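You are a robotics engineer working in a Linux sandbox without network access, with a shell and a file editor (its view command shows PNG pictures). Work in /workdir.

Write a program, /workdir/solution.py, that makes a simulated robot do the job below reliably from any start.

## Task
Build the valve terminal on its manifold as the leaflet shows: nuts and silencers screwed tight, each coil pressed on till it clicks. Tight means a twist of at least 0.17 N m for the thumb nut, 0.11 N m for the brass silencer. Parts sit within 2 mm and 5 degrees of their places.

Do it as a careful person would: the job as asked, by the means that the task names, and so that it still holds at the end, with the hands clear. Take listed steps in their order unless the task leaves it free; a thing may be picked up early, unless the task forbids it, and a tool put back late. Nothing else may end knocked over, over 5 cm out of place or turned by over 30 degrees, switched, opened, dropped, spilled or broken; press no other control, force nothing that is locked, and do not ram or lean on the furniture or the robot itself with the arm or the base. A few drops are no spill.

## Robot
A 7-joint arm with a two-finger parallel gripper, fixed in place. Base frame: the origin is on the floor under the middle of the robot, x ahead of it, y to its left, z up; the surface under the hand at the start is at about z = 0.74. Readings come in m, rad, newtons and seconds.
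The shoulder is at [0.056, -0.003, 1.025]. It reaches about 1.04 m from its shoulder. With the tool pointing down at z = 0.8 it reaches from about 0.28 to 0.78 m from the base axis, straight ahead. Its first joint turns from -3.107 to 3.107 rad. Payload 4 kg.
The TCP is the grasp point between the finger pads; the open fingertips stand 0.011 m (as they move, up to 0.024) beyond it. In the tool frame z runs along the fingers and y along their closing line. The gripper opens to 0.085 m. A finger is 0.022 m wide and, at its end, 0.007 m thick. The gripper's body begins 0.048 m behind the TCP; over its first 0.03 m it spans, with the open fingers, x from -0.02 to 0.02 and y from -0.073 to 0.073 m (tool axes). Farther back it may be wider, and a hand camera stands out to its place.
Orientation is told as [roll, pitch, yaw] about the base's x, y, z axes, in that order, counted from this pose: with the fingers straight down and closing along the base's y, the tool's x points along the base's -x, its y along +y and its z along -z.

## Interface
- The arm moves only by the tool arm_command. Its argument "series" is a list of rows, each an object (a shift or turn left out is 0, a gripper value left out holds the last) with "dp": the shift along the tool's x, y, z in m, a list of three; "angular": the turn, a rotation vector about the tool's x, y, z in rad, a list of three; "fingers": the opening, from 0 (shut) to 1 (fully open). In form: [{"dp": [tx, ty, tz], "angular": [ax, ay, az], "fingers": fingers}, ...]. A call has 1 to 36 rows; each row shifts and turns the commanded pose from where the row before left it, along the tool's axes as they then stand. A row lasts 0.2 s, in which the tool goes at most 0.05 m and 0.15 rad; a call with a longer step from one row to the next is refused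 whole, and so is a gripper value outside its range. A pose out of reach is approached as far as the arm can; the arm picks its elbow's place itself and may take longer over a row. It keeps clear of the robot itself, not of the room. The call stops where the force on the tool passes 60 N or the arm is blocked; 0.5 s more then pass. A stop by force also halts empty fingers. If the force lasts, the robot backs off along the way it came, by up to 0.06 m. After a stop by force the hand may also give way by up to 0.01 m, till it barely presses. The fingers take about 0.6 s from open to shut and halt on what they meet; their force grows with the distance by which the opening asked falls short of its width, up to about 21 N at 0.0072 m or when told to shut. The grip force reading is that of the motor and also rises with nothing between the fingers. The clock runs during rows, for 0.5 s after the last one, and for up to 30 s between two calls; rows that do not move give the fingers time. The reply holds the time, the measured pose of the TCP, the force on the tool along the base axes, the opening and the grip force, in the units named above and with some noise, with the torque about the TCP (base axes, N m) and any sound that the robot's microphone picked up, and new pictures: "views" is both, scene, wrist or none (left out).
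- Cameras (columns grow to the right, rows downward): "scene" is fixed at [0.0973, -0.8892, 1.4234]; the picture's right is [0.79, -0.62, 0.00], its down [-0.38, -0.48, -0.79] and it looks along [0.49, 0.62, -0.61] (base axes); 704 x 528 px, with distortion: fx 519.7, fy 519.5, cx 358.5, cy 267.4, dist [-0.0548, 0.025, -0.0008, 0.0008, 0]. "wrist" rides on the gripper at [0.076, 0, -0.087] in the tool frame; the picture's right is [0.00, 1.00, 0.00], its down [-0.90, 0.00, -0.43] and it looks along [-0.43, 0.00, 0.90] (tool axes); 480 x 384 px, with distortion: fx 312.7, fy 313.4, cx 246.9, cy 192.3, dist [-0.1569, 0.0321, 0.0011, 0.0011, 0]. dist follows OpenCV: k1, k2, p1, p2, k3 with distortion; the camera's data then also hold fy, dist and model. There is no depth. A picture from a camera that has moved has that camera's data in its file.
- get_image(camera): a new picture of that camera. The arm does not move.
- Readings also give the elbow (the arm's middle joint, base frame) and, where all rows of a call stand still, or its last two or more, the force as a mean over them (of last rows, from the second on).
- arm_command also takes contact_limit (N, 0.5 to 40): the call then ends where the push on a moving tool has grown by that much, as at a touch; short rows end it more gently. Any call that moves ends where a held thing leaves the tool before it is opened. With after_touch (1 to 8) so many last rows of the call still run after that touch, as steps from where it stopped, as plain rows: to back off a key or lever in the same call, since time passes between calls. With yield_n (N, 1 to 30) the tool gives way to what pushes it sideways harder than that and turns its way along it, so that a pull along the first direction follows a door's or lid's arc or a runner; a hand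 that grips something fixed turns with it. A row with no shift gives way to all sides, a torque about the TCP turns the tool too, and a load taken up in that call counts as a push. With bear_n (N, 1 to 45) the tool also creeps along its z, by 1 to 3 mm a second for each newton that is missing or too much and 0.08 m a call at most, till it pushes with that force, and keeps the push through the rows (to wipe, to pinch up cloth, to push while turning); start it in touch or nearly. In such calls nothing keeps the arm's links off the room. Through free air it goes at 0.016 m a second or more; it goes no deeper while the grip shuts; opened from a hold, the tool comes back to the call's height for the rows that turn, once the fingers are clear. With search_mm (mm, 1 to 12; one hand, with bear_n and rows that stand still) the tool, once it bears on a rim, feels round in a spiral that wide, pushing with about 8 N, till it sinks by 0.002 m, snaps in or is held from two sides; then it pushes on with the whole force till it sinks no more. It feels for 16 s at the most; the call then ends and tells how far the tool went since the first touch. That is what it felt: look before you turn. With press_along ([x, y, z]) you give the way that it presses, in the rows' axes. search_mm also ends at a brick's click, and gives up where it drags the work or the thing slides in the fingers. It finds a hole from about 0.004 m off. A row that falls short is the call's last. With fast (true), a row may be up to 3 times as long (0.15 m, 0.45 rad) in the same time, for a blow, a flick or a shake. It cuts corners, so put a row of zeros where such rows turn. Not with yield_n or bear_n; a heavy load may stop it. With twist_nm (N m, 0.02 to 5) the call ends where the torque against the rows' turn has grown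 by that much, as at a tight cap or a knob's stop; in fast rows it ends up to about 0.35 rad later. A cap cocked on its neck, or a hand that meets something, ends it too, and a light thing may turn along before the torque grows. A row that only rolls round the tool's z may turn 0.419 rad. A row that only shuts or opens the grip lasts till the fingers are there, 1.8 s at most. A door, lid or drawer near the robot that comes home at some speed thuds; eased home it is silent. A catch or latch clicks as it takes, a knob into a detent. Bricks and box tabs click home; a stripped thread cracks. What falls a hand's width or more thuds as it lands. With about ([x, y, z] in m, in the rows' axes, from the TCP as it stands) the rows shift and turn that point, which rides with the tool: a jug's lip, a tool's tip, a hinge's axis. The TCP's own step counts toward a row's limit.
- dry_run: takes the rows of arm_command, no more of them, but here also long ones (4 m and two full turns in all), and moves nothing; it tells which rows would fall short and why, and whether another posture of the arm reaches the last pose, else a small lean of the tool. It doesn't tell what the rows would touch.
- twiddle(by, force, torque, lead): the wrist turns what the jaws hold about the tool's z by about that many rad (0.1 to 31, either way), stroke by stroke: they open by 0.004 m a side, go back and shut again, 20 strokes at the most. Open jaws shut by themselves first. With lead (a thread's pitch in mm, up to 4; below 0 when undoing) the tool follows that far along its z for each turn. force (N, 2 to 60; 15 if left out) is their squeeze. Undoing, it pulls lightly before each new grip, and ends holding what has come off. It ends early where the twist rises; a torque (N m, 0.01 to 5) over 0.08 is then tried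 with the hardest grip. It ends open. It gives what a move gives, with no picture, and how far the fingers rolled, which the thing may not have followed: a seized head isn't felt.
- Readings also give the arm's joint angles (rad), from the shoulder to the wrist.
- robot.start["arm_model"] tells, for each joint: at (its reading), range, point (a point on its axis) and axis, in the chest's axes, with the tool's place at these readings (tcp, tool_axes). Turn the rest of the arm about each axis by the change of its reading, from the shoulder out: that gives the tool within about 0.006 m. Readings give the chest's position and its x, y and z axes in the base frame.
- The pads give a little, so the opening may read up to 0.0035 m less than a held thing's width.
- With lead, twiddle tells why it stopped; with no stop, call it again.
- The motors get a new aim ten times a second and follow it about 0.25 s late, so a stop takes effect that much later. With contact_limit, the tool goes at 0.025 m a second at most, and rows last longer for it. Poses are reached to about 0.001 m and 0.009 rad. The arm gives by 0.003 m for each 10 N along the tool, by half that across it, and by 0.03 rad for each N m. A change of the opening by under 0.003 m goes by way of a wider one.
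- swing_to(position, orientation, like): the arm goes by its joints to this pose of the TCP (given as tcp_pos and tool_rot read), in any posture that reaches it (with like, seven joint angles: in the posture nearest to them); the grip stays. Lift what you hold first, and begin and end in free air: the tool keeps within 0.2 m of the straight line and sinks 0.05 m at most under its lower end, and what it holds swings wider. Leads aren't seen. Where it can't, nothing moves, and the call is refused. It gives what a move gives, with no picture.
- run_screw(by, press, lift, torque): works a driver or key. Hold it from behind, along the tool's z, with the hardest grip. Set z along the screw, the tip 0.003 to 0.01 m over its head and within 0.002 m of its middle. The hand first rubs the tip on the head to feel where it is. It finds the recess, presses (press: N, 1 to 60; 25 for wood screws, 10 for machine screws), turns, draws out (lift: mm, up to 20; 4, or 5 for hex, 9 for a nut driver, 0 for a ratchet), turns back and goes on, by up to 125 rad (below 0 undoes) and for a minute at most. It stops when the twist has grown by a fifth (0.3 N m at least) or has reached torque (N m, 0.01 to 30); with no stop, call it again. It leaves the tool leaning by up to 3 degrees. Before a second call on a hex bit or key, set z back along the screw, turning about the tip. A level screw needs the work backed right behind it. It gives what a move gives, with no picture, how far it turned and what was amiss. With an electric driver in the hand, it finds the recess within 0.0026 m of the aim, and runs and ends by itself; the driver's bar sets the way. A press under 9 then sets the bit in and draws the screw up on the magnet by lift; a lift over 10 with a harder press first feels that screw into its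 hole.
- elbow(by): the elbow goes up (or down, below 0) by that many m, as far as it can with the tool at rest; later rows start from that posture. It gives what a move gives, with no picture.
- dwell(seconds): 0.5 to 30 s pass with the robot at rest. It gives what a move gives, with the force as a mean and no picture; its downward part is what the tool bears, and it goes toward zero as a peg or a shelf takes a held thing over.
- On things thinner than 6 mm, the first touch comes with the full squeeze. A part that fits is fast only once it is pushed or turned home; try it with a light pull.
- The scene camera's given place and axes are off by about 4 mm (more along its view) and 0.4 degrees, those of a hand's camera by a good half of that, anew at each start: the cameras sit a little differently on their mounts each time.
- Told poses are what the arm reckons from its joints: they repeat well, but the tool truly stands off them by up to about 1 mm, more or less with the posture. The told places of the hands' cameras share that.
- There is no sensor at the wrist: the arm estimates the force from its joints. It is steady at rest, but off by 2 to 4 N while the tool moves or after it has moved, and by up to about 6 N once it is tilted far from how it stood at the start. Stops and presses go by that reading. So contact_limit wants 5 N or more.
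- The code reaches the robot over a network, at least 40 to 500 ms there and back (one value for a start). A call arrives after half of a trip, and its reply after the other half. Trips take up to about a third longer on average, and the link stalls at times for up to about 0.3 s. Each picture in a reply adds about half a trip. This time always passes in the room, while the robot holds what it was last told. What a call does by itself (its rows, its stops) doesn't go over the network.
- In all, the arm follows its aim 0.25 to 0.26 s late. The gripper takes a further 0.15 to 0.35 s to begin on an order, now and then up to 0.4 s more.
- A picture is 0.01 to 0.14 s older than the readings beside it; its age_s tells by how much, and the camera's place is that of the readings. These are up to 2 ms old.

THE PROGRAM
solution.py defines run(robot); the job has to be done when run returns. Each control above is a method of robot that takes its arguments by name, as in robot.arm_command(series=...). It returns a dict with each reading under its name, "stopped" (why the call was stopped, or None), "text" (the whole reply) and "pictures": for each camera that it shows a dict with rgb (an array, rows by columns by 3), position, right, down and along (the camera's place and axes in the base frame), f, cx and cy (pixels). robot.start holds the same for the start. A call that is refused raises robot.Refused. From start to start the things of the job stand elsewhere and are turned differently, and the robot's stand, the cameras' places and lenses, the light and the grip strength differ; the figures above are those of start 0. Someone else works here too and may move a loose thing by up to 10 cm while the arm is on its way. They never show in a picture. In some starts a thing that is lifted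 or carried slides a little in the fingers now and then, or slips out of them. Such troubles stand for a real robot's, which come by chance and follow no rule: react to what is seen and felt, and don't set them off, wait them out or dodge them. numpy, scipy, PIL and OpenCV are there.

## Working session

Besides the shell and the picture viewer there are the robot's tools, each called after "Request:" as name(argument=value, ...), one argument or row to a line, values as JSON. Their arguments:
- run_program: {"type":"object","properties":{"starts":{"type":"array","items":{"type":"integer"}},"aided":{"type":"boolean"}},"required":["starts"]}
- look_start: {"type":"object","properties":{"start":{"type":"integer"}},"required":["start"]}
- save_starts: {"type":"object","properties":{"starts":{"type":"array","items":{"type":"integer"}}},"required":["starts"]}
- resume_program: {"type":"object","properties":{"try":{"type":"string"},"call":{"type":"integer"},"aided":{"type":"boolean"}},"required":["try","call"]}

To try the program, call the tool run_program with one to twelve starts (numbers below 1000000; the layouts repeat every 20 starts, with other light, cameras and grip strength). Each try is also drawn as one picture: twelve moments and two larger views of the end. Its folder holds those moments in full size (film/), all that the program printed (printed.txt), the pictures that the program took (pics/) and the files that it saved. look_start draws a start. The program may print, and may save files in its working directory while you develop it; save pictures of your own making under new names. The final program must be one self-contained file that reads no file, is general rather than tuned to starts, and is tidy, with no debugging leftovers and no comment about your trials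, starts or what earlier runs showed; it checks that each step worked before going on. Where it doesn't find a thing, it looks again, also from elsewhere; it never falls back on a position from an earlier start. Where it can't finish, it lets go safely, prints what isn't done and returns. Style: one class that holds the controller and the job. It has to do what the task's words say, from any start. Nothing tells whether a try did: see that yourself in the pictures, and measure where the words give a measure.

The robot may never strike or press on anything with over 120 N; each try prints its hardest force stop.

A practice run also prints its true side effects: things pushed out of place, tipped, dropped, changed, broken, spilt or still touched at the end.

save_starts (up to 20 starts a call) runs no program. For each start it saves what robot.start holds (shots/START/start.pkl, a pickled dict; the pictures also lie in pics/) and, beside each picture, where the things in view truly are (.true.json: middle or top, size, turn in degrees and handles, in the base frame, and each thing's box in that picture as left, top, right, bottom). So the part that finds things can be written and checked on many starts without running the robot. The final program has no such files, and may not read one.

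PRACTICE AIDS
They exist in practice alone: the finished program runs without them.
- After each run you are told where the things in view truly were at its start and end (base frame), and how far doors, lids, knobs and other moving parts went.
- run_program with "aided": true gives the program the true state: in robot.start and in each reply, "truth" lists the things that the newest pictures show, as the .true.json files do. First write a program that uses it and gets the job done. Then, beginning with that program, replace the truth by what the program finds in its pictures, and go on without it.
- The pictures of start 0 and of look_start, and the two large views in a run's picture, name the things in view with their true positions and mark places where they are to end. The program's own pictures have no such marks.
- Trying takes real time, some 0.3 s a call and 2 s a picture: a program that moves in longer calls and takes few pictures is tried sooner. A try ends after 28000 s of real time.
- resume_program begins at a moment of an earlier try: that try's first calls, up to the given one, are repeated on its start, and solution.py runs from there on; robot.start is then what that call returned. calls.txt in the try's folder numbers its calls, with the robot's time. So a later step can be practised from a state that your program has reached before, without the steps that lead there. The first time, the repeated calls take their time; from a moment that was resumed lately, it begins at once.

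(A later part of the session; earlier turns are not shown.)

```bash
cd /workdir; cat src/3_parts.py
```

```text
    # ------------------------------------------------------------------------ finding parts

    def _prepare(self, view):
        """Adds to a view its colour maps and its field of edges (as doubled angles)."""
        if hasattr(view, "maps"):
            return
        view.smooth = cv2.GaussianBlur((view.rgb / self.white).astype(np.float32), (0, 0), 0.7)
        logs = np.log(view.smooth + 0.06)
        chroma = logs[..., 0] - logs[..., 1] + 1j * (logs[..., 2] - logs[..., 1])
        view.maps = {}
        for colour, (hue, spread) in HUES.items():
            ratio = chroma / hue
            view.maps[colour] = packed(ramp(ratio.real, 0.25, 0.65)
                                       * ramp(np.abs(np.angle(ratio)), spread + 0.08, spread))
        view.maps["dark"] = packed(ramp(view.smooth.max(2), 0.78, 0.36)
                                   * ramp(np.abs(chroma), 0.45, 0.25))
        grey = logs.mean(2)
        filled = cv2.morphologyEx(grey, cv2.MORPH_CLOSE, np.ones((15, 15)))
        view.maps["hole"] = packed(ramp(filled - grey, 0.12, 0.5))
        slopes = [cv2.Sobel(logs, -1, *order, scale=1 / 8) for order in ((1, 0), (0, 1))]
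        field = ((slopes[0] + 1j * slopes[1]) ** 2).sum(2)
        field, strength = np.dstack([field.real, field.imag]), np.abs(field)[..., None]
        view.edges = packed(field / (strength + 0.02 ** 2 + 5 * np.median(strength)))
        view.wide_edges = cv2.GaussianBlur(view.edges, (0, 0), 1.2)
        view.sharp_edges = packed(field / (strength + 0.1 ** 2))
        fine = grey - cv2.GaussianBlur(grey, (0, 0), 1.5)
        field = (cv2.Sobel(fine, -1, 1, 0) + 1j * cv2.Sobel(fine, -1, 0, 1)) ** 2
        field /= cv2.GaussianBlur(np.abs(field), (0, 0), 1.2) + 8 * np.median(np.abs(field)) + 0.003
        view.stripes = packed(cv2.GaussianBlur(np.dstack([field.real, field.imag]), (0, 0), 1.0))
        view.hand = placed(view.tool, finger_solids(view.opening)) if view.on_wrist else []

    def _in_frame(self, view, points, margin=3):
        pixels = self._project(view, points)
        return ((pixels > margin) & (pixels < np.array(view.rgb.shape[1::-1]) - margin)).all(-1)

    def _outline(self, shape, pose, view, others=(), spacing=1.6):
        """The shape's edge points that show in a view, and the colours on their two sides."""
        solids, eye = placed(pose, shape), view.pose[:3, 3]
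        points, ways = edges(solids, eye, spacing)
        own = trace(solids, eye, points)[0] > 1 - 0.4 / norm(pose[:3, 3] - eye)
        points, ways = points[own], ways[own]
        shown = self._in_frame(view, points) & (trace(others, eye, points)[0] > 0.99)
        across = unit(np.cross(ways, points - eye))[shown]
        points = points[shown]
        beside = points + np.array([-0.7, 0.7, -2.0, 2.0])[:, None, None] * across
        palette = np.array([s.colour or "metal" for s in solids] + [""])
        sides = palette[trace(solids, eye, beside.reshape(-1, 3))[1]].reshape(4, -1)
        crowded = (sides[0] == sides[1]) & (sides[2] != sides[3])
        side_on = abs(pose[:3, 2] @ unit(pose[:3, 3] - eye)) < 0.7
        maps = {colour: view.maps[colour] for colour in set(sides[:2].ravel()) & set(view.maps)}
        return Record(points=points, across=across, sides=sides[:2], crowded=crowded, maps=maps,
                      share=shown.mean(), knurl=solids[0] if side_on and "knurl" in palette else None)

    def _knurl_match(self, view, head, moves):
        """How much more a nut, seen from its side, shows lengthwise stripes than its surround."""
        centre, axis = head.pose[:3, 3], head.pose[:3, 2]
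        sideways = unit(np.cross(axis, view.pose[:3, 3] - centre))
        frame = np.array([sideways, np.cross(sideways, axis), axis])
        u, v = unit(np.diff(self._project(view, centre + np.outer((-6, 6), axis)), axis=0)[0])
        total = 0.0
        for weight, radius, across, along in KNURL_PATCHES:
            x, z = (grid.ravel() for grid in np.meshgrid(across, along))
            points = centre + np.c_[x, np.sqrt(np.maximum(radius ** 2 - x * x, 0)), z] @ frame
            stripes = self._sample(view.stripes, self._project(view, points[:, None] + moves))
            total += weight * ramp(stripes @ (v * v - u * u, -2 * u * v), 0.0, 0.5).mean(0)
        return total

    def _match(self, view, outline, moves=None):
        """How well edges and colours bear an outline out, as it is or for each move.

        Gives the mean (0 to 1) and the sum of what each point has over chance.
        """
        pixels = self._project(view, outline.points)
        normals = unit(self._project(view, outline.points + outline.across) - pixels)
        if moves is None:
            field, pixels = view.edges, pixels[:, None]
        else:
            field, pixels = view.wide_edges, self._project(view, outline.points[:, None] + moves)
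        doubled = np.c_[normals[:, 0] ** 2 - normals[:, 1] ** 2, 2 * normals.prod(1)]
        edge_match = np.einsum("nok,nk->o", self._sample(field, pixels), doubled) / len(pixels)
        if outline.knurl:
            grooves = self._knurl_match(view, outline.knurl, [(0, 0, 0)] if moves is None else moves)
            match = 0.8 * edge_match + 0.65 * grooves
            return match, len(pixels) * (match - 0.3)
        colour_match, count = 0.0, 0
        for colour, shades in outline.maps.items():
            for side, sign in ((0, -1), (1, 1)):
                inside = outline.sides[side] == colour
                rim = inside & ~np.isin(outline.sides[1 - side], (colour, "hole"))
                for chosen, way in ((inside, 1), (rim, -1)):
                    if chosen.any():
                        beside = pixels[chosen] + way * sign * 1.8 * normals[chosen, None]
                        colour_match += way * self._sample(shades, beside).sum(0)
                count += inside.sum()
        weight = min(count / 24, 0.5)
        return ((1 - weight) * edge_match + weight * colour_match / max(count, 1),
                len(pixels) * (edge_match - 0.3) + colour_match - 0.4 * count)

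    def _edge_offsets(self, view, outline, reach):
        """How far across each outline point the pictured edge lies, and how sure that is."""
        ticks = np.arange(-reach - 1.2, reach + 1.3, 0.3)
        pixels = self._project(view, outline.points[:, None] + ticks[:, None] * outline.across[:, None])
        shades = self._sample(view.smooth, pixels)
        steps = norm(shades[:, 4:] - shades[:, :-4], axis=2)
        rim = outline.sides[0] != outline.sides[1]
        agreement = np.zeros_like(steps)
        for colour, shades in outline.maps.items():
            sign = 1.0 * (outline.sides[1] == colour) - (outline.sides[0] == colour)
            shade = self._sample(shades, pixels)
            agreement += sign[:, None] * (shade[:, 4:] - shade[:, :-4])
        coloured = rim & np.isin(outline.sides, list(outline.maps)).any(0)
        ticks, rows = ticks[3:-3], np.arange(len(steps))
        left, centre, right = steps[:, :-2], steps[:, 1:-1], steps[:, 2:]
        worth = centre / (centre + 0.08) * (centre >= np.maximum(left, right))
        worth *= np.where(coloured[:, None], 0.3 + 1.2 * ramp(agreement[:, 1:-1], 0, 0.4), 0.8)
        best = (worth * np.exp(-0.5 * (ticks / reach) ** 2)).argmax(1)
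        left, centre, right = left[rows, best], centre[rows, best], right[rows, best]
        offsets = ticks[best] + 0.15 * (right - left) / np.maximum(2 * centre - left - right, 1e-6)
        return offsets, worth[rows, best] ** 2 * ~outline.crowded

    def _fit(self, kind, pose, views, others, slack, reaches, axes=np.eye(3)):
        """Moves a pose till the shape's edges lie on those in the views.

        `slack` says how far the middle may shift along `axes` and the part turn about them.
        """
        centre = apply(pose, MIDDLES[kind])
        stiffness, moved = np.diag(np.array(slack, float) ** -2), np.zeros(6)
        for reach in reaches:
            rows, offsets, weights = [], [], []
            for view in views:
                outline = self._outline(SHAPES[kind], pose, view, others + view.hand)
                if len(outline.points):
                    found, sure = self._edge_offsets(view, outline, reach)
                    rows.append(np.c_[outline.across @ axes,
                                      np.cross(outline.points - centre, outline.across) @ axes])
                    offsets.append(found)
                    weights.append(sure * (250 / norm(centre - view.pose[:3, 3])) ** 2)
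            if not rows:
                break
            rows, offsets, weights = map(np.concatenate, (rows, offsets, weights))
            step = np.zeros(6)
            for width in (reach, 0.5 * reach, 0.35 * reach, 0.35 * reach):
                weighted = rows.T * weights / (1 + ((offsets - rows @ step) / width) ** 2)
                step = np.linalg.solve(weighted @ rows + stiffness,
                                       weighted @ offsets - stiffness @ moved)
            moved += step
            pose = shift(*axes @ step[:3]) @ turn_about(centre, axes @ step[3:]) @ pose
            centre = centre + axes @ step[:3]
        return pose

    def _judge(self, kind, pose, views, others, least=0.3):
        """A part at this pose: its mean match, its summed evidence and how much of it shows."""
        part = Record(kind=kind, pose=pose, match=0.0, merit=0.0, shown=0.0, built=False,
                      tries=0, failed=[])
        for view in views:
            outline = self._outline(SHAPES[kind], pose, view, others + view.hand)
            if outline.share > least:
                (match,), (merit,) = self._match(view, outline)
                part.merit += merit
                part.match += outline.share * match
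                part.shown += outline.share
        part.match /= max(part.shown, 1e-6)
        return part

    def _views_of(self, point, views):
        """The few nearest views that have a point in their frame and clear of the fingers."""
        views = [v for v in views if self._in_frame(v, point) and norm(point - v.pose[:3, 3]) < 440
                 and trace(v.hand, v.pose[:3, 3], point[None])[1][0] < 0]
        return sorted(views, key=lambda v: norm(point - v.pose[:3, 3])
                      - 80 * self._in_frame(v, point, 30))[:3]

    def _around(self, point, without=None, within=130):
        """The solids that may hide or touch a part at this point."""
        return [s for s in self._obstacles(without)
                if norm(s.pose[:3, 3] - point) < norm(s.half) + within]

    def _measure(self, kind, pose, views, others):
        """Fits a resting part; it is taken to be square on its support unless a tilt fits better."""
        up, middle, level = pose[2, :3], MIDDLES[kind], None
        reaches = (1.5, 1.0) if kind == "thumb nut" and abs(up[2]) < 0.7 else (4, 2.5, 1.5, 1)
        if is_round(kind) and abs(up[2]) < 0.7:
            square = unit(up * (1, 1, 0))
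        else:
            square = np.eye(3)[np.abs(up).argmax()] * np.sign(up[np.abs(up).argmax()])
        if up @ square > np.cos(0.4):
            level = pose @ turn_about(middle, turn_onto(square, up))
            level = self._fit(kind, level, views, others, (8, 8, 3, 1e-4, 1e-4, 0.3), reaches)
            lowest = apply(level, SKINS[kind])[:, 2].min()
            supports = self.station[2, 3] + np.array([TABLE, BOARD, RESTS.get(kind, BOARD)])
            drop = min(supports - lowest, key=abs)
            if abs(drop) < 4:
                level = self._fit(kind, shift(z=drop) @ level, views, others,
                                  (3, 3, 1e-3, 1e-4, 1e-4, 0.1), (1.5, 1.0))
            level = self._judge(kind, level, views, others)
            if level.match > 0.8 or kind in FLAT_PARTS and level.match > GOOD_MATCH:
                return level
        tilted = self._fit(kind, pose, views, others, (8, 8, 3, 0.15, 0.15, 0.3), reaches + (1,))
        tilted = self._judge(kind, tilted, views, others)
        if level and level.match > tilted.match - 0.03 - 0.04 * is_round(kind):
            return level
        return tilted

    def _cover(self, view, solids):
        """A map that is 0 where the solids show in a view and 1 elsewhere."""
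        free = np.ones(view.rgb.shape[:2], np.float32)
        for s in solids:
            points = skin([s], 15)
            points = points[(points - view.pose[:3, 3]) @ view.pose[:3, 2] > 20]
            if len(points) and self._in_frame(view, points, -40).any():
                hull = cv2.convexHull(np.int32(self._project(view, points).round()))
                cv2.fillConvexPoly(free, hull, 0)
        return cv2.erode(free, np.ones((5, 5)))

    def _seeds(self, view, kind):
        """Pixels about which the view shows something of this kind that isn't known yet."""
        colours = {s.colour for s in SHAPES[kind][:2]} & {"dark", *HUES}
        known = [s for s in self._obstacles()
                 if s.colour in colours | {"mixed"} or (not colours and s.colour != "ground")]
        free = self._cover(view, known + view.hand)
        pixels_per_mm = 0.9 * view.lens[0, 0] / (view.pose[2, 3] - TABLE_HEIGHT)
        if colours:
            size = max(0.3 * SHAPES[kind][0].half[0], 6) * pixels_per_mm
            marks = sum(unpacked(view.maps[colour]) for colour in colours) * free
            heat, least = cv2.GaussianBlur(marks, (0, 0), size), 2.2 * pixels_per_mm / size
        else:
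            size, field = 4 * pixels_per_mm, unpacked(view.sharp_edges) * free[..., None]
            heat = (cv2.GaussianBlur(norm(field, axis=2), (0, 0), size)
                    - 0.85 * norm(cv2.GaussianBlur(field, (0, 0), size), axis=2))
            least = 0.28
        heat += np.linspace(0, 0.01, heat.size).reshape(heat.shape)
        peaks = cv2.dilate(heat, np.ones((int(2.5 * size + 8) | 1,) * 2))
        rows, cols = np.nonzero((heat >= peaks) & (heat > least))
        return [(heat[row, col], np.array([col, row])) for row, col in zip(rows, cols)]

    def _on_bench(self, point):
        x, y, _ = apply(inv(self.station), point)
        return -340 < x < 400 and -475 < y < 520 and norm(point[:2]) > 230

    def _best_move(self, kind, pose, moves, views, least=0.5):
        """The pose after that one of the moves which the views bear out best, and its match."""
        total, shown = -norm(moves, axis=1) / 1000, 0.0
        for view in views:
            outline = self._outline(SHAPES[kind], pose, view, view.hand, 2.5)
            if outline.share > least:
                total = total + outline.share * self._match(view, outline, moves)[0]
                shown += outline.share
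        return shift(*moves[total.argmax()]) @ pose, total.max() / max(shown, 1.6 * least)

    def _home_in(self, kind, pose, views):
        """Tries ever smaller turns of a part that isn't upright, each with its best shift."""
        for angle, span in ((0.2, 6.0), (0.1, 3.0), (0.05, 1.5)):
            ticks = np.linspace(-span, span, 7)
            moves = np.stack(np.meshgrid(ticks, ticks, ticks[1::2]), -1).reshape(-1, 3)
            for axis in range(2 if is_round(kind) else 3):
                turned = [turn_about(apply(pose, MIDDLES[kind]), a * pose[:3, axis]) @ pose
                          for a in (0, angle, -angle)]
                pose = max((self._best_move(kind, p, moves, views) for p in turned),
                           key=lambda trial: trial[1])[0]
        return pose

    def _identify(self, kind, view, pixel, views, fallen=False):
        """The part of this kind that best explains what shows about a pixel, or None."""
        eye, ground = view.pose[:3, 3], self._at_height(view, pixel, TABLE_HEIGHT)[0]
        others, rise = self._around(ground), MARKS[kind][2]
        share = trace(others, eye - rise * Z, ground[None] - rise * Z)[0][0]
        middle = eye + min(share, 1.0) * (ground - eye)
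        views, length = self._views_of(middle, views), SHAPES[kind][0].half[0]
        ticks = np.linspace(-1, 1, 13) * (8.5 if is_round(kind) else 13)
        grid = np.stack(np.meshgrid(ticks, ticks, [0]), -1).reshape(-1, 3)
        trials = []
        for attitude in rest_attitudes(kind) + (fallen_attitudes(kind) if fallen else []):
            centred = attitude @ shift(*-MARKS[kind])
            height = middle[2] - rise - apply(centred, SKINS[kind])[:, 2].min()
            pose = shift(*self._at_height(view, pixel, height)[0]) @ centred
            pose, match = self._best_move(kind, pose, grid, [view])
            trials.append((match + 0.1 * (attitude[2, 2] > 0.99), pose))
        trials.sort(key=lambda trial: -trial[0])
        heights = np.arange(-36, 37, 1.5) if fallen else np.arange(-9, 24, 1.5)
        found = []
        for match, pose in trials[:7 if fallen else 4]:
            if match > max(FAIR_MATCH[kind] - 0.14, trials[0][0] - 0.15):
                for _ in range(1 if is_round(kind) else 2):
                    pose = self._fit(kind, pose, [view], others, (8, 8, 1, 0.005, 0.005, 0.3), (4, 2))
                    sight = eye - apply(pose, MIDDLES[kind])
                    pose = self._best_move(kind, pose, np.outer(heights, sight / sight[2]), views)[0]
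                    if not is_round(kind):
                        along = np.arange(-0.6 * length, 0.6 * length, 1.5)[:, None] * pose[:3, 0]
                        pose = self._best_move(kind, pose, along, views)[0]
                if abs(pose[2, 2]) < 0.99 and (fallen or match > trials[0][0] - 0.08):
                    pose = self._home_in(kind, pose, views)
                found.append(self._measure(kind, pose, views, others))
        if found and max(part.match for part in found) > 0.4:
            best = max(found, key=lambda part: part.merit)
            found += [self._measure(kind, pose, views, others) for pose in look_alikes(best)]
        found = [part for part in found if self._rests(part, others)]
        return max(found, key=self._credit, default=None)

    @staticmethod
    def _credit(part):
        """The evidence for a pose, in which standing upright counts too."""
        return part.merit + 6 * part.shown * (part.pose[2, 2] > 0.99)

    @staticmethod
    def _rests(part, others):
        """Whether a part is borne by something and sunk into nothing but a pin or post."""
        gaps = distance(others, apply(part.pose, SKINS[part.kind]))
        core = distance(others, middle_of(part)[None])[0]
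        return part.shown > 0.5 and -5 < gaps.min() < 23 and core > (-4 if is_round(part.kind) else 1)

    def _discover(self, kind, views, fallen=False):
        """Adds the parts of a kind that the views show and that weren't known."""
        seeds = []
        for view in views:
            for heat, pixel in self._seeds(view, kind):
                point = self._at_height(view, pixel, TABLE_HEIGHT + 14)[0]
                span = norm(point - view.pose[:3, 3])
                if self._on_bench(point) and span < 420:
                    clear = self._in_frame(view, point, 35) * (pixel[1] < 230)
                    seeds.append(Record(view=view, pixel=pixel, point=point,
                                        rank=heat * (1 + clear) / span))
        seeds.sort(key=lambda seed: -seed.rank)
        while seeds and (self._missing(kind) or not fallen):
            group, best = [s for s in seeds if norm(s.point - seeds[0].point) < 16], None
            for seed in group[:3]:
                part = self._identify(kind, seed.view, seed.pixel, views, fallen)
                if part and (not best or part.match > best.match):
                    best = part
                if best and best.match > GOOD_MATCH or not (fallen or best and best.match > 0.35):
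                    break
            seeds = [s for s in seeds if norm(s.point - group[0].point) >= 16]
            if best and best.match > FAIR_MATCH[kind]:
                self.parts.append(best)
                solids = placed(best.pose, SHAPES[kind])
                seeds = [s for s in seeds if distance(solids, np.linspace(
                    s.point, 0.85 * s.point + 0.15 * s.view.pose[:3, 3], 15)).min() > 6]

    def _is_known(self, part):
        return any(other is part for other in self.parts)

    def _forget(self, part):
        self.parts = [other for other in self.parts if other is not part]

    def _loose(self, kind=None):
        return [part for part in self.parts
                if not part.built and part is not self.held and kind in (None, part.kind)]

    def _missing(self, kind):
        return sum(part.kind == kind for part in self.parts) < NEEDED[kind]

    def _recheck(self, part, views):
        """Measures a loose part again if the views show it, and forgets it if it is gone."""
        middle = middle_of(part)
        views, others = self._views_of(middle, views), self._around(middle, part)
        if self._judge(part.kind, part.pose, views, others).shown < 0.7:
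            return
        fresh = self._measure(part.kind, part.pose, views, others)
        if fresh.match < GOOD_MATCH or fresh.pose[2, 2] < 0.9:
            known = self.parts
            self._forget(part)
            pixel = self._project(views[0], apply(part.pose, MARKS[part.kind]))
            other = self._identify(part.kind, views[0], pixel, views, fresh.pose[2, 2] < 0.9)
            self.parts = known
            if other and self._credit(other) > self._credit(fresh) + 5:
                fresh = other
        if fresh.match < FAIR_MATCH[part.kind] - 0.05:
            self._forget(part)
        elif fresh.shown > 1.3 or fresh.pose[2, 2] > 0.9999 or norm(middle_of(fresh) - middle) > 4:
            part.pose, part.match = fresh.pose, fresh.match

    def _observe(self, views, about=None):
        """Brings the map of loose parts up to date, everywhere in the views or about a point."""
        for part in self._loose():
            if about is None or norm(middle_of(part) - about) < 125:
                self._recheck(part, views)
        for kind in NEEDED:
            if self._missing(kind):
                self._discover(kind, views)

    def _locate_leaflet(self, views):
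        """Slides and turns the leaflet's outline to where the views show most of it."""
        def pose_at(x, y, yaw):
            return self.station @ shift(x, y) @ moved_to(turn(yaw * Z) @ LEAFLET_POSE, LEAFLET_POSE[:3, 3])

        sheet = np.concatenate([np.linspace((0, -207.5, 0), (0, 207.5, 0), 60)] + [
            np.linspace((0, y, 5), (0, y, 295), 60) for y in (-207.5, 207.5)])
        ways = np.repeat([Y, Z, Z], 60, axis=0)

        def support(place):
            pose, total = pose_at(*place), 0.0
            points = apply(pose, sheet)
            for view in views:
                pixels = self._project(view, points)
                along = unit(self._project(view, points + ways @ pose[:3, :3].T) - pixels)
                doubled = np.c_[along[:, 1] ** 2 - along[:, 0] ** 2, -2 * along.prod(1)]
                agreement = (self._sample(view.wide_edges, pixels) * doubled).sum(1)
                total += agreement[self._in_frame(view, points)].sum()
            return total

        place = np.zeros(3)
        for _ in range(2):
            place = max((np.r_[x, place[1], yaw] for x in np.arange(-30, 31, 2.5)
                         for yaw in np.arange(-0.09, 0.091, 0.015)), key=support)
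            place = max((np.r_[place[0], y, place[2]] for y in np.arange(-120, 121, 2.0)), key=support)
        self.fixtures["leaflet"] = placed(pose_at(*place), LEAFLET)

    def _take_stock(self, views):
        """Maps the fixtures and the loose parts from the first round of views."""
        scene = self._view(self.robot.start["pictures"]["scene"], on_wrist=False)
        self._prepare(scene)
        self._locate_leaflet(views + [scene])
        self._discover("seal plate", views)
        seals = [p.pose for p in self.parts if p.pose[2, 3] > TABLE_HEIGHT + 12]
        if len(seals) > 1:
            seals.sort(key=lambda pose: pose[:3, 3] @ self.station[:3, 1])
            row = seals[-1][:3, 3] - seals[0][:3, 3]
            rack = shift(*(seals[0][:3, 3] + row / 2)) @ turn(np.arctan2(-row[0], row[1]) * Z)
            self.fixtures["rack"] = placed(rack, RACK)
        self._discover("clamp bar", views)
        for bar in (p.pose for p in self.parts if p.kind == "clamp bar"):
            length = bar[:3, 0] * np.sign(bar[:3, 0] @ self.station[:3, 0])
            board = shift(*bar[:2, 3], TABLE_HEIGHT + 18) @ turn(np.arctan2(length[1], length[0]) * Z)
            self.fixtures["board"] = placed(board, FITTINGS_BOARD)
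        for kind in list(NEEDED)[2:]:
            self._discover(kind, views)
```

```bash
cd /workdir; cat src/4_hand.py
```

```text
    # ------------------------------------------------------------------------ handling parts

    def _crowding(self, tool, width, opening, solids):
        """The cost of having the hand at a pose: the less room the more, endless without any."""
        if tool[2, 2] > -0.35 or not (self._reaches(tool) and self._reaches(tool @ shift(z=-HOVER))):
            return np.inf
        body = distance(solids, apply(tool, BODY_POINTS), 30.0).min()
        if body < 7:
            return np.inf
        shut = distance(solids, apply(tool, finger_points(width, 4)), 10.0).min()
        wide = finger_points(opening, 4) - np.array([0, 9, 28])[:, None, None] * Z
        gaps = distance(solids, apply(tool, wide), 10.0).min(1)
        if min(shut, gaps[0]) < -0.3 or gaps[1:].min() < 0.8:
            return np.inf
        wrist = self._wrist(tool)
        return (ramp(body, 22, 7) + (ramp(gaps, 8, 0) ** 2) @ (1.0, 1.5, 1.0) + ramp(shut, 3, 0)
                + 0.8 * ramp(wrist.span, 700, REACH) + ramp(wrist.swivel, 0.8, 1.8)
                + ramp(wrist.bend, 0.5, 0.28) + 0.08 * abs(wrist.roll)
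                + ramp(abs(wrist.roll), 2.4, 2.85))

    def _approach(self, part, start, grip, solids, budget):
        """The cheapest way within a budget to get a grip on a part that rests at `start`."""
        body, best = placed(start, SHAPES[part.kind]), None
        for (margin, skew, price), twin in product(APPROACHES, twins(part.kind, start)):
            if price >= budget or skew and grip.width > 30:
                break
            twin = turn_about(apply(twin, grip.anchor), skew * Z) @ twin
            tool, opening = twin @ grip.pose, min(grip.width + margin, round(FULLY_OPEN))
            cost = price + self._crowding(tool, grip.width, opening, solids) + sum(
                2 * ramp(norm(tool[:3] - failed[:3], axis=0) @ (20, 20, 20, 1), 30, 0)
                for failed in part.failed)
            if cost < budget and (not skew or (
                    distance(body, apply(tool, finger_points(opening, 4))).min() > 2.5
                    and distance(solids, apply(twin, SKINS[part.kind])).min() > -1)):
                budget, best = cost, Record(cost=cost, twin=inv(start) @ twin, opening=opening)
        return best

    def _plan(self, part, goals, final=False, start=None):
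        """The cheapest grip with which a part can be taken and set at one of the goals, or None."""
        start = part.pose if start is None else start
        here, there = (self._around(pose[:3, 3], part, 280) for pose in (start, goals[0]))
        best, budget = None, np.inf
        for grip in sorted(GRIPS[part.kind], key=lambda grip: grip.cost):
            if grip.cost >= budget or final and not grip.final:
                continue
            arrivals = [self._crowding(goal @ grip.pose, grip.width, grip.width + RELEASE, there)
                        for goal in goals]
            cost = grip.cost + min(arrivals)
            approach = cost < budget and self._approach(part, start, grip, here, budget - cost)
            if approach:
                budget = cost + approach.cost
                best = Record(cost=budget, grip=grip, twin=approach.twin, opening=approach.opening,
                              goal=goals[int(np.argmin(arrivals))])
        return best

    def _study(self, part):
        """Looks closely at a loose part, from two sides unless it plainly stands upright."""
        middle, views = middle_of(part), []
        for _ in range(2):
            view = self._look(middle, 280 if part.kind == "clamp bar" else 205, unlike=views)
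            views += [view] if view else []
            if views and part.pose[2, 2] > 0.9999 and self._stays(part, views):
                break
        self._observe(views, middle)
        return views

    def _stays(self, part, views):
        """Whether the views show a part well and where it is thought to be."""
        middle = middle_of(part)
        fresh = self._measure(part.kind, part.pose, views, self._around(middle, part))
        return (fresh.shown > (0.3 if part.kind == "clamp bar" else 0.5) and fresh.match > max(0.8 * part.match - 0.05, 0.45)
                and norm(middle_of(fresh) - middle) < 3.5)

    def _pick(self, part, plan, views):
        """Grips and lifts a part as planned; False if it has moved or isn't in the fingers."""
        def target():
            return part.pose @ plan.twin @ plan.grip.pose

        arrived = self._travel(target() @ shift(z=-HOVER), plan.opening)
        view = self._snap()
        if not (arrived and self._stays(part, [view])):
            part.failed.append(target())
            self._observe([view], middle_of(part))
            return False
        part.pose = self._measure(part.kind, part.pose, views + [view],
                                  self._around(middle_of(part), part)).pose
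        tool = target()
        self._slide(tool @ shift(z=-HOVER + 5))
        self._slide(tool @ shift(z=1.5 * (part.kind == "seal plate")), 4.0, contact_limit=8)
        offset = (inv(tool) @ self.tool)[:3, 3]
        if offset[2] > (-1.5 if part.kind in FLAT_PARTS else -3.0):
            self._grip(0)
            if max(plan.grip.width - 4.5, 1.5) < self.opening < plan.grip.width + 2.5:
                offset = (inv(tool) @ self.tool)[:3, 3]
                self.held, part.width, part.anchor = part, self.opening, plan.grip.anchor
                part.grip = shift(-offset[0], 0, -offset[2]) @ inv(plan.grip.pose)
                self._slide(shift(z=28) @ self.aim, 8.0)
                return self._still_held()
            self._grip(plan.opening)
        part.failed.append(tool)
        self._slide(self.aim @ shift(z=-HOVER), 15.0)
        self._observe([self._snap()], middle_of(part))
        return False

    def _still_held(self):
        """Whether a part is in the fingers; one that fell is looked for below."""
        part = self.held
        if part and self.reply["stopped"]:
            self._note(self.robot.dwell(seconds=1.0))
        if part and abs(self.opening - part.width) > min(4, part.width / 2):
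            self.held = None
            part.pose = moved_to(part.pose, np.r_[self.tool[:2, 3], TABLE_HEIGHT])
            self._slide(shift(z=30) @ self.aim)
            self._lose(part)
        return self.held is not None

    def _lose(self, part):
        """Forgets where a part was thought to be, and looks for it about that place."""
        self._forget(part)
        self._search_near(part.kind, middle_of(part))

    def _measure_in_hand(self):
        """Finds how the held part sits in the fingers now."""
        part, view = self.held, self._snap()
        axes, expected = self.tool[:3, :3], self.tool @ part.grip
        anchor = apply(expected, part.anchor)
        downwards = unit(axes @ (axes[2] * (-1, 0, -1)))
        moves = np.array([across * axes[:, 0] + slid * downwards
                          for across in (0, -0.8, 0.8) for slid in np.arange(-5, 15, 0.8)])
        trials = [self._best_move(part.kind, turn_about(anchor, pitch * axes[:, 1]) @ expected,
                                  moves, [view], 0.2)
                  for pitch in (0, -0.08, 0.08, -0.17, 0.17, -0.3, 0.3)]
        found = []
        for pose in (expected, max(trials, key=lambda trial: trial[1])[0]):
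            pose = self._fit(part.kind, pose, [view], [], (1.5, 0.1, 0.3, 1e-3, 0.01, 3e-3),
                             (2.0, 1.5, 1.0, 1.0), axes)
            found.append(self._judge(part.kind, pose, [view], [], 0.1))
        best = found[1] if found[1].match > found[0].match + 0.05 else found[0]
        if best.match > 0.4:
            part.grip = inv(self.tool) @ best.pose

    def _carry(self, goal):
        """Brings the held part to a pose and measures it there; False if it doesn't get there."""
        arrived = self._travel(goal @ inv(self.held.grip))
        if self._still_held() and arrived:
            self._measure_in_hand()
        return self._still_held() and arrived

    def _height_over(self, goal):
        return apply(self.tool @ self.held.grip, self.held.anchor)[2] - apply(goal, self.held.anchor)[2]

    def _lower(self, goal, clear, limit=8):
        """Lowers the held part from `clear` above a pose till it touches.

        Tells the height that is left, which is endless if the part has fallen.
        """
        tool = goal @ inv(self.held.grip)
        self._settle(shift(z=clear) @ tool)
        for depth in (3, 7, 11):
            if not (self._still_held() and self._slide(shift(z=-depth) @ tool, 2.5, contact_limit=limit)
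                    and self._height_over(goal) < 1.2 - depth):
                break
        return self._height_over(goal) if self._still_held() else np.inf

    def _let_go(self, pose=None):
        """Opens the fingers a little and draws them off the held part."""
        part, self.held = self.held, None
        part.pose = self.tool @ part.grip if pose is None else pose
        self._grip(part.width + RELEASE)
        self._slide(self.aim @ shift(z=-HOVER), 12.0)
        return part

    def _free_spots(self, part):
        """A few spots on the bench's front where a part can be set down, the best first."""
        solids = [s for s in self._obstacles(part) if s is not self.fixtures["table"][0]]
        spots = apply(self.station, [(x, y, TABLE) for x in range(-230, -100, 20)
                                     for y in range(-360, 361, 20)])
        here = self.tool[:3, 3] if part is self.held else middle_of(part)
        room = distance(solids, spots + 6 * Z, 120.0)
        worth = room - norm(spots - here, axis=1) / 30 - np.abs(norm(spots[:, :2], axis=1) - 500) / 4
        chosen = []
        for k in np.argsort(-worth):
            if room[k] > 40 and all(norm(spots[k] - spot) > 110 for spot in chosen):
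                chosen.append(spots[k])
        return chosen[:3] or [spots[room.argmax()]]

    @staticmethod
    def _stands(kind, spot, attitude=np.eye(4), yaws=np.arange(12) * PI / 6):
        """Poses of a part that rests on a spot; the yaws count from facing the robot."""
        centred = moved_to(attitude, 0) @ shift(*-MIDDLES[kind])
        foot = spot - apply(centred, SKINS[kind])[:, 2].min() * Z
        return [shift(*foot) @ turn((np.arctan2(-spot[1], -spot[0]) + yaw) * Z) @ centred
                for yaw in yaws]

    def _plan_restand(self, part):
        """A plan that takes a part to a free spot, or None.

        There it stands upright, or lies so that it can be stood up next, or lies as it did.
        """
        kind, spots = part.kind, self._free_spots(part)
        for spot in spots:
            plan = self._plan(part, self._stands(kind, spot))
            if plan:
                return plan
        if kind not in FLAT_PARTS and part.pose[2, 2] < 0.7:
            on_side = turn(PI / 2 * Y) @ turn((not is_round(kind)) * PI / 2 * Z)
            for spot in spots:
                for halfway in self._stands(kind, spot, on_side, (1.1, -1.1, 1.6, -1.6, 0.7, -0.7)):
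                    plan = self._plan(part, [halfway, halfway @ turn(PI * Z)])
                    if plan and self._plan(part, self._stands(kind, spot), start=halfway):
                        return plan
        righting = 0.4 * (kind in FLAT_PARTS) * turn_onto(part.pose[:3, 2], Z)
        return self._plan(part, self._stands(kind, spots[0], turn(righting) @ part.pose))

    def _put_down(self, goal):
        if self._carry(shift(z=25) @ goal):
            self._lower(goal, 10, 6)
            if self.held:
                self._let_go().failed.clear()

    def _set_aside(self):
        """Puts the held part down on a free spot: upright if its grip allows, else as it comes."""
        part, solids = self.held, self._obstacles()
        width, spots = round(part.width), self._free_spots(part)
        options = [(self._crowding(goal @ inv(part.grip), width, width + RELEASE, solids), goal)
                   for spot in spots for goal in self._stands(part.kind, spot)]
        cost, goal = min(options, key=lambda option: option[0])
        if cost < np.inf:
            self._put_down(goal)
        if self.held:
            x, y, z = spots[0]
            self._travel(shift(x, y, z + 90) @ turn(np.arctan2(-y, -x) * Z) @ DOWN)
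            self._slide(shift(z=-80) @ self.aim, 4.0, contact_limit=6)
        if self._still_held():
            self._lose(self._let_go())

    def _restand(self, part, views):
        """Moves a part to a free spot, upright or nearer to it; False if it can't be gripped."""
        plan = self._plan_restand(part)
        if plan and self._pick(part, plan, views):
            self._put_down(plan.goal)
        if self.held:
            self._set_aside()
        return plan is not None

    def _make_room(self, part):
        """Moves away the nearest loose part that can be moved."""
        middle = middle_of(part)
        for other in sorted(self._loose(), key=lambda other: norm(middle_of(other) - middle)):
            if other is not part and norm(middle_of(other) - middle) < 110:
                views = self._study(other)
                if self._is_known(other) and self._restand(other, views):
                    return

    def _survey(self, dx=0.0, dy=0.0, span=310):
        views = [self._look(apply(self.station, (x + dx, y + dy, TABLE)), span) for x, y in SURVEY]
        return [view for view in views if view]

    def _search_near(self, kind, point):
        """Looks from several sides for a part that has gone missing about a point."""
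        views = []
        for span in (270, 270, 340, 220):
            if self._missing(kind):
                view = self._look(point, span, unlike=views)
                views += [view] if view else []
                self._discover(kind, views, fallen=len(views) > 1)

    def _search_bench(self, kind):
        """Looks for a part over the whole bench, from new places each time."""
        for dx, dy, span in ((0, 0, 310), (70, 90, 280), (-60, -80, 280), (110, -60, 250)):
            views = self._survey(dx, dy, span)
            self._observe(views)
            self._discover(kind, views, fallen=True)
            if self._loose(kind):
                return
        raise Unfinished(f"no {kind} was found")

    def _choose(self, kind, seat):
        """The loose part to take next: one on the manifold first, else a plain and near one."""
        def cost(part):
            x, y, _ = apply(inv(self.station), middle_of(part))
            return (part.tries + 3 * ramp(part.match, GOOD_MATCH, 0.5) - part.pose[2, 2]
                    + norm(middle_of(part) - seat[:3, 3]) / 1000 - 5 * (abs(x) < 65 and abs(y) < 185))

        if not self._loose(kind):
            self._search_bench(kind)
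        return min(self._loose(kind), key=cost)

    def _fetch(self, kind, seat):
        """Takes a part of this kind in a grip fit for the seat; gives the pose that it goes to."""
        for _ in range(14):
            part = self._choose(kind, seat)
            part.tries += 0.4
            views = self._study(part)
            if self._is_known(part):
                plan = self._plan(part, twins(kind, seat), final=True)
                if plan and self._pick(part, plan, views):
                    return plan.goal
                if not plan and not self._restand(part, views):
                    part.tries += 1
                    self._make_room(part)
            if not self._is_known(part):
                self._search_near(kind, middle_of(part))
        raise Unfinished(f"no {kind} could be picked up")
```

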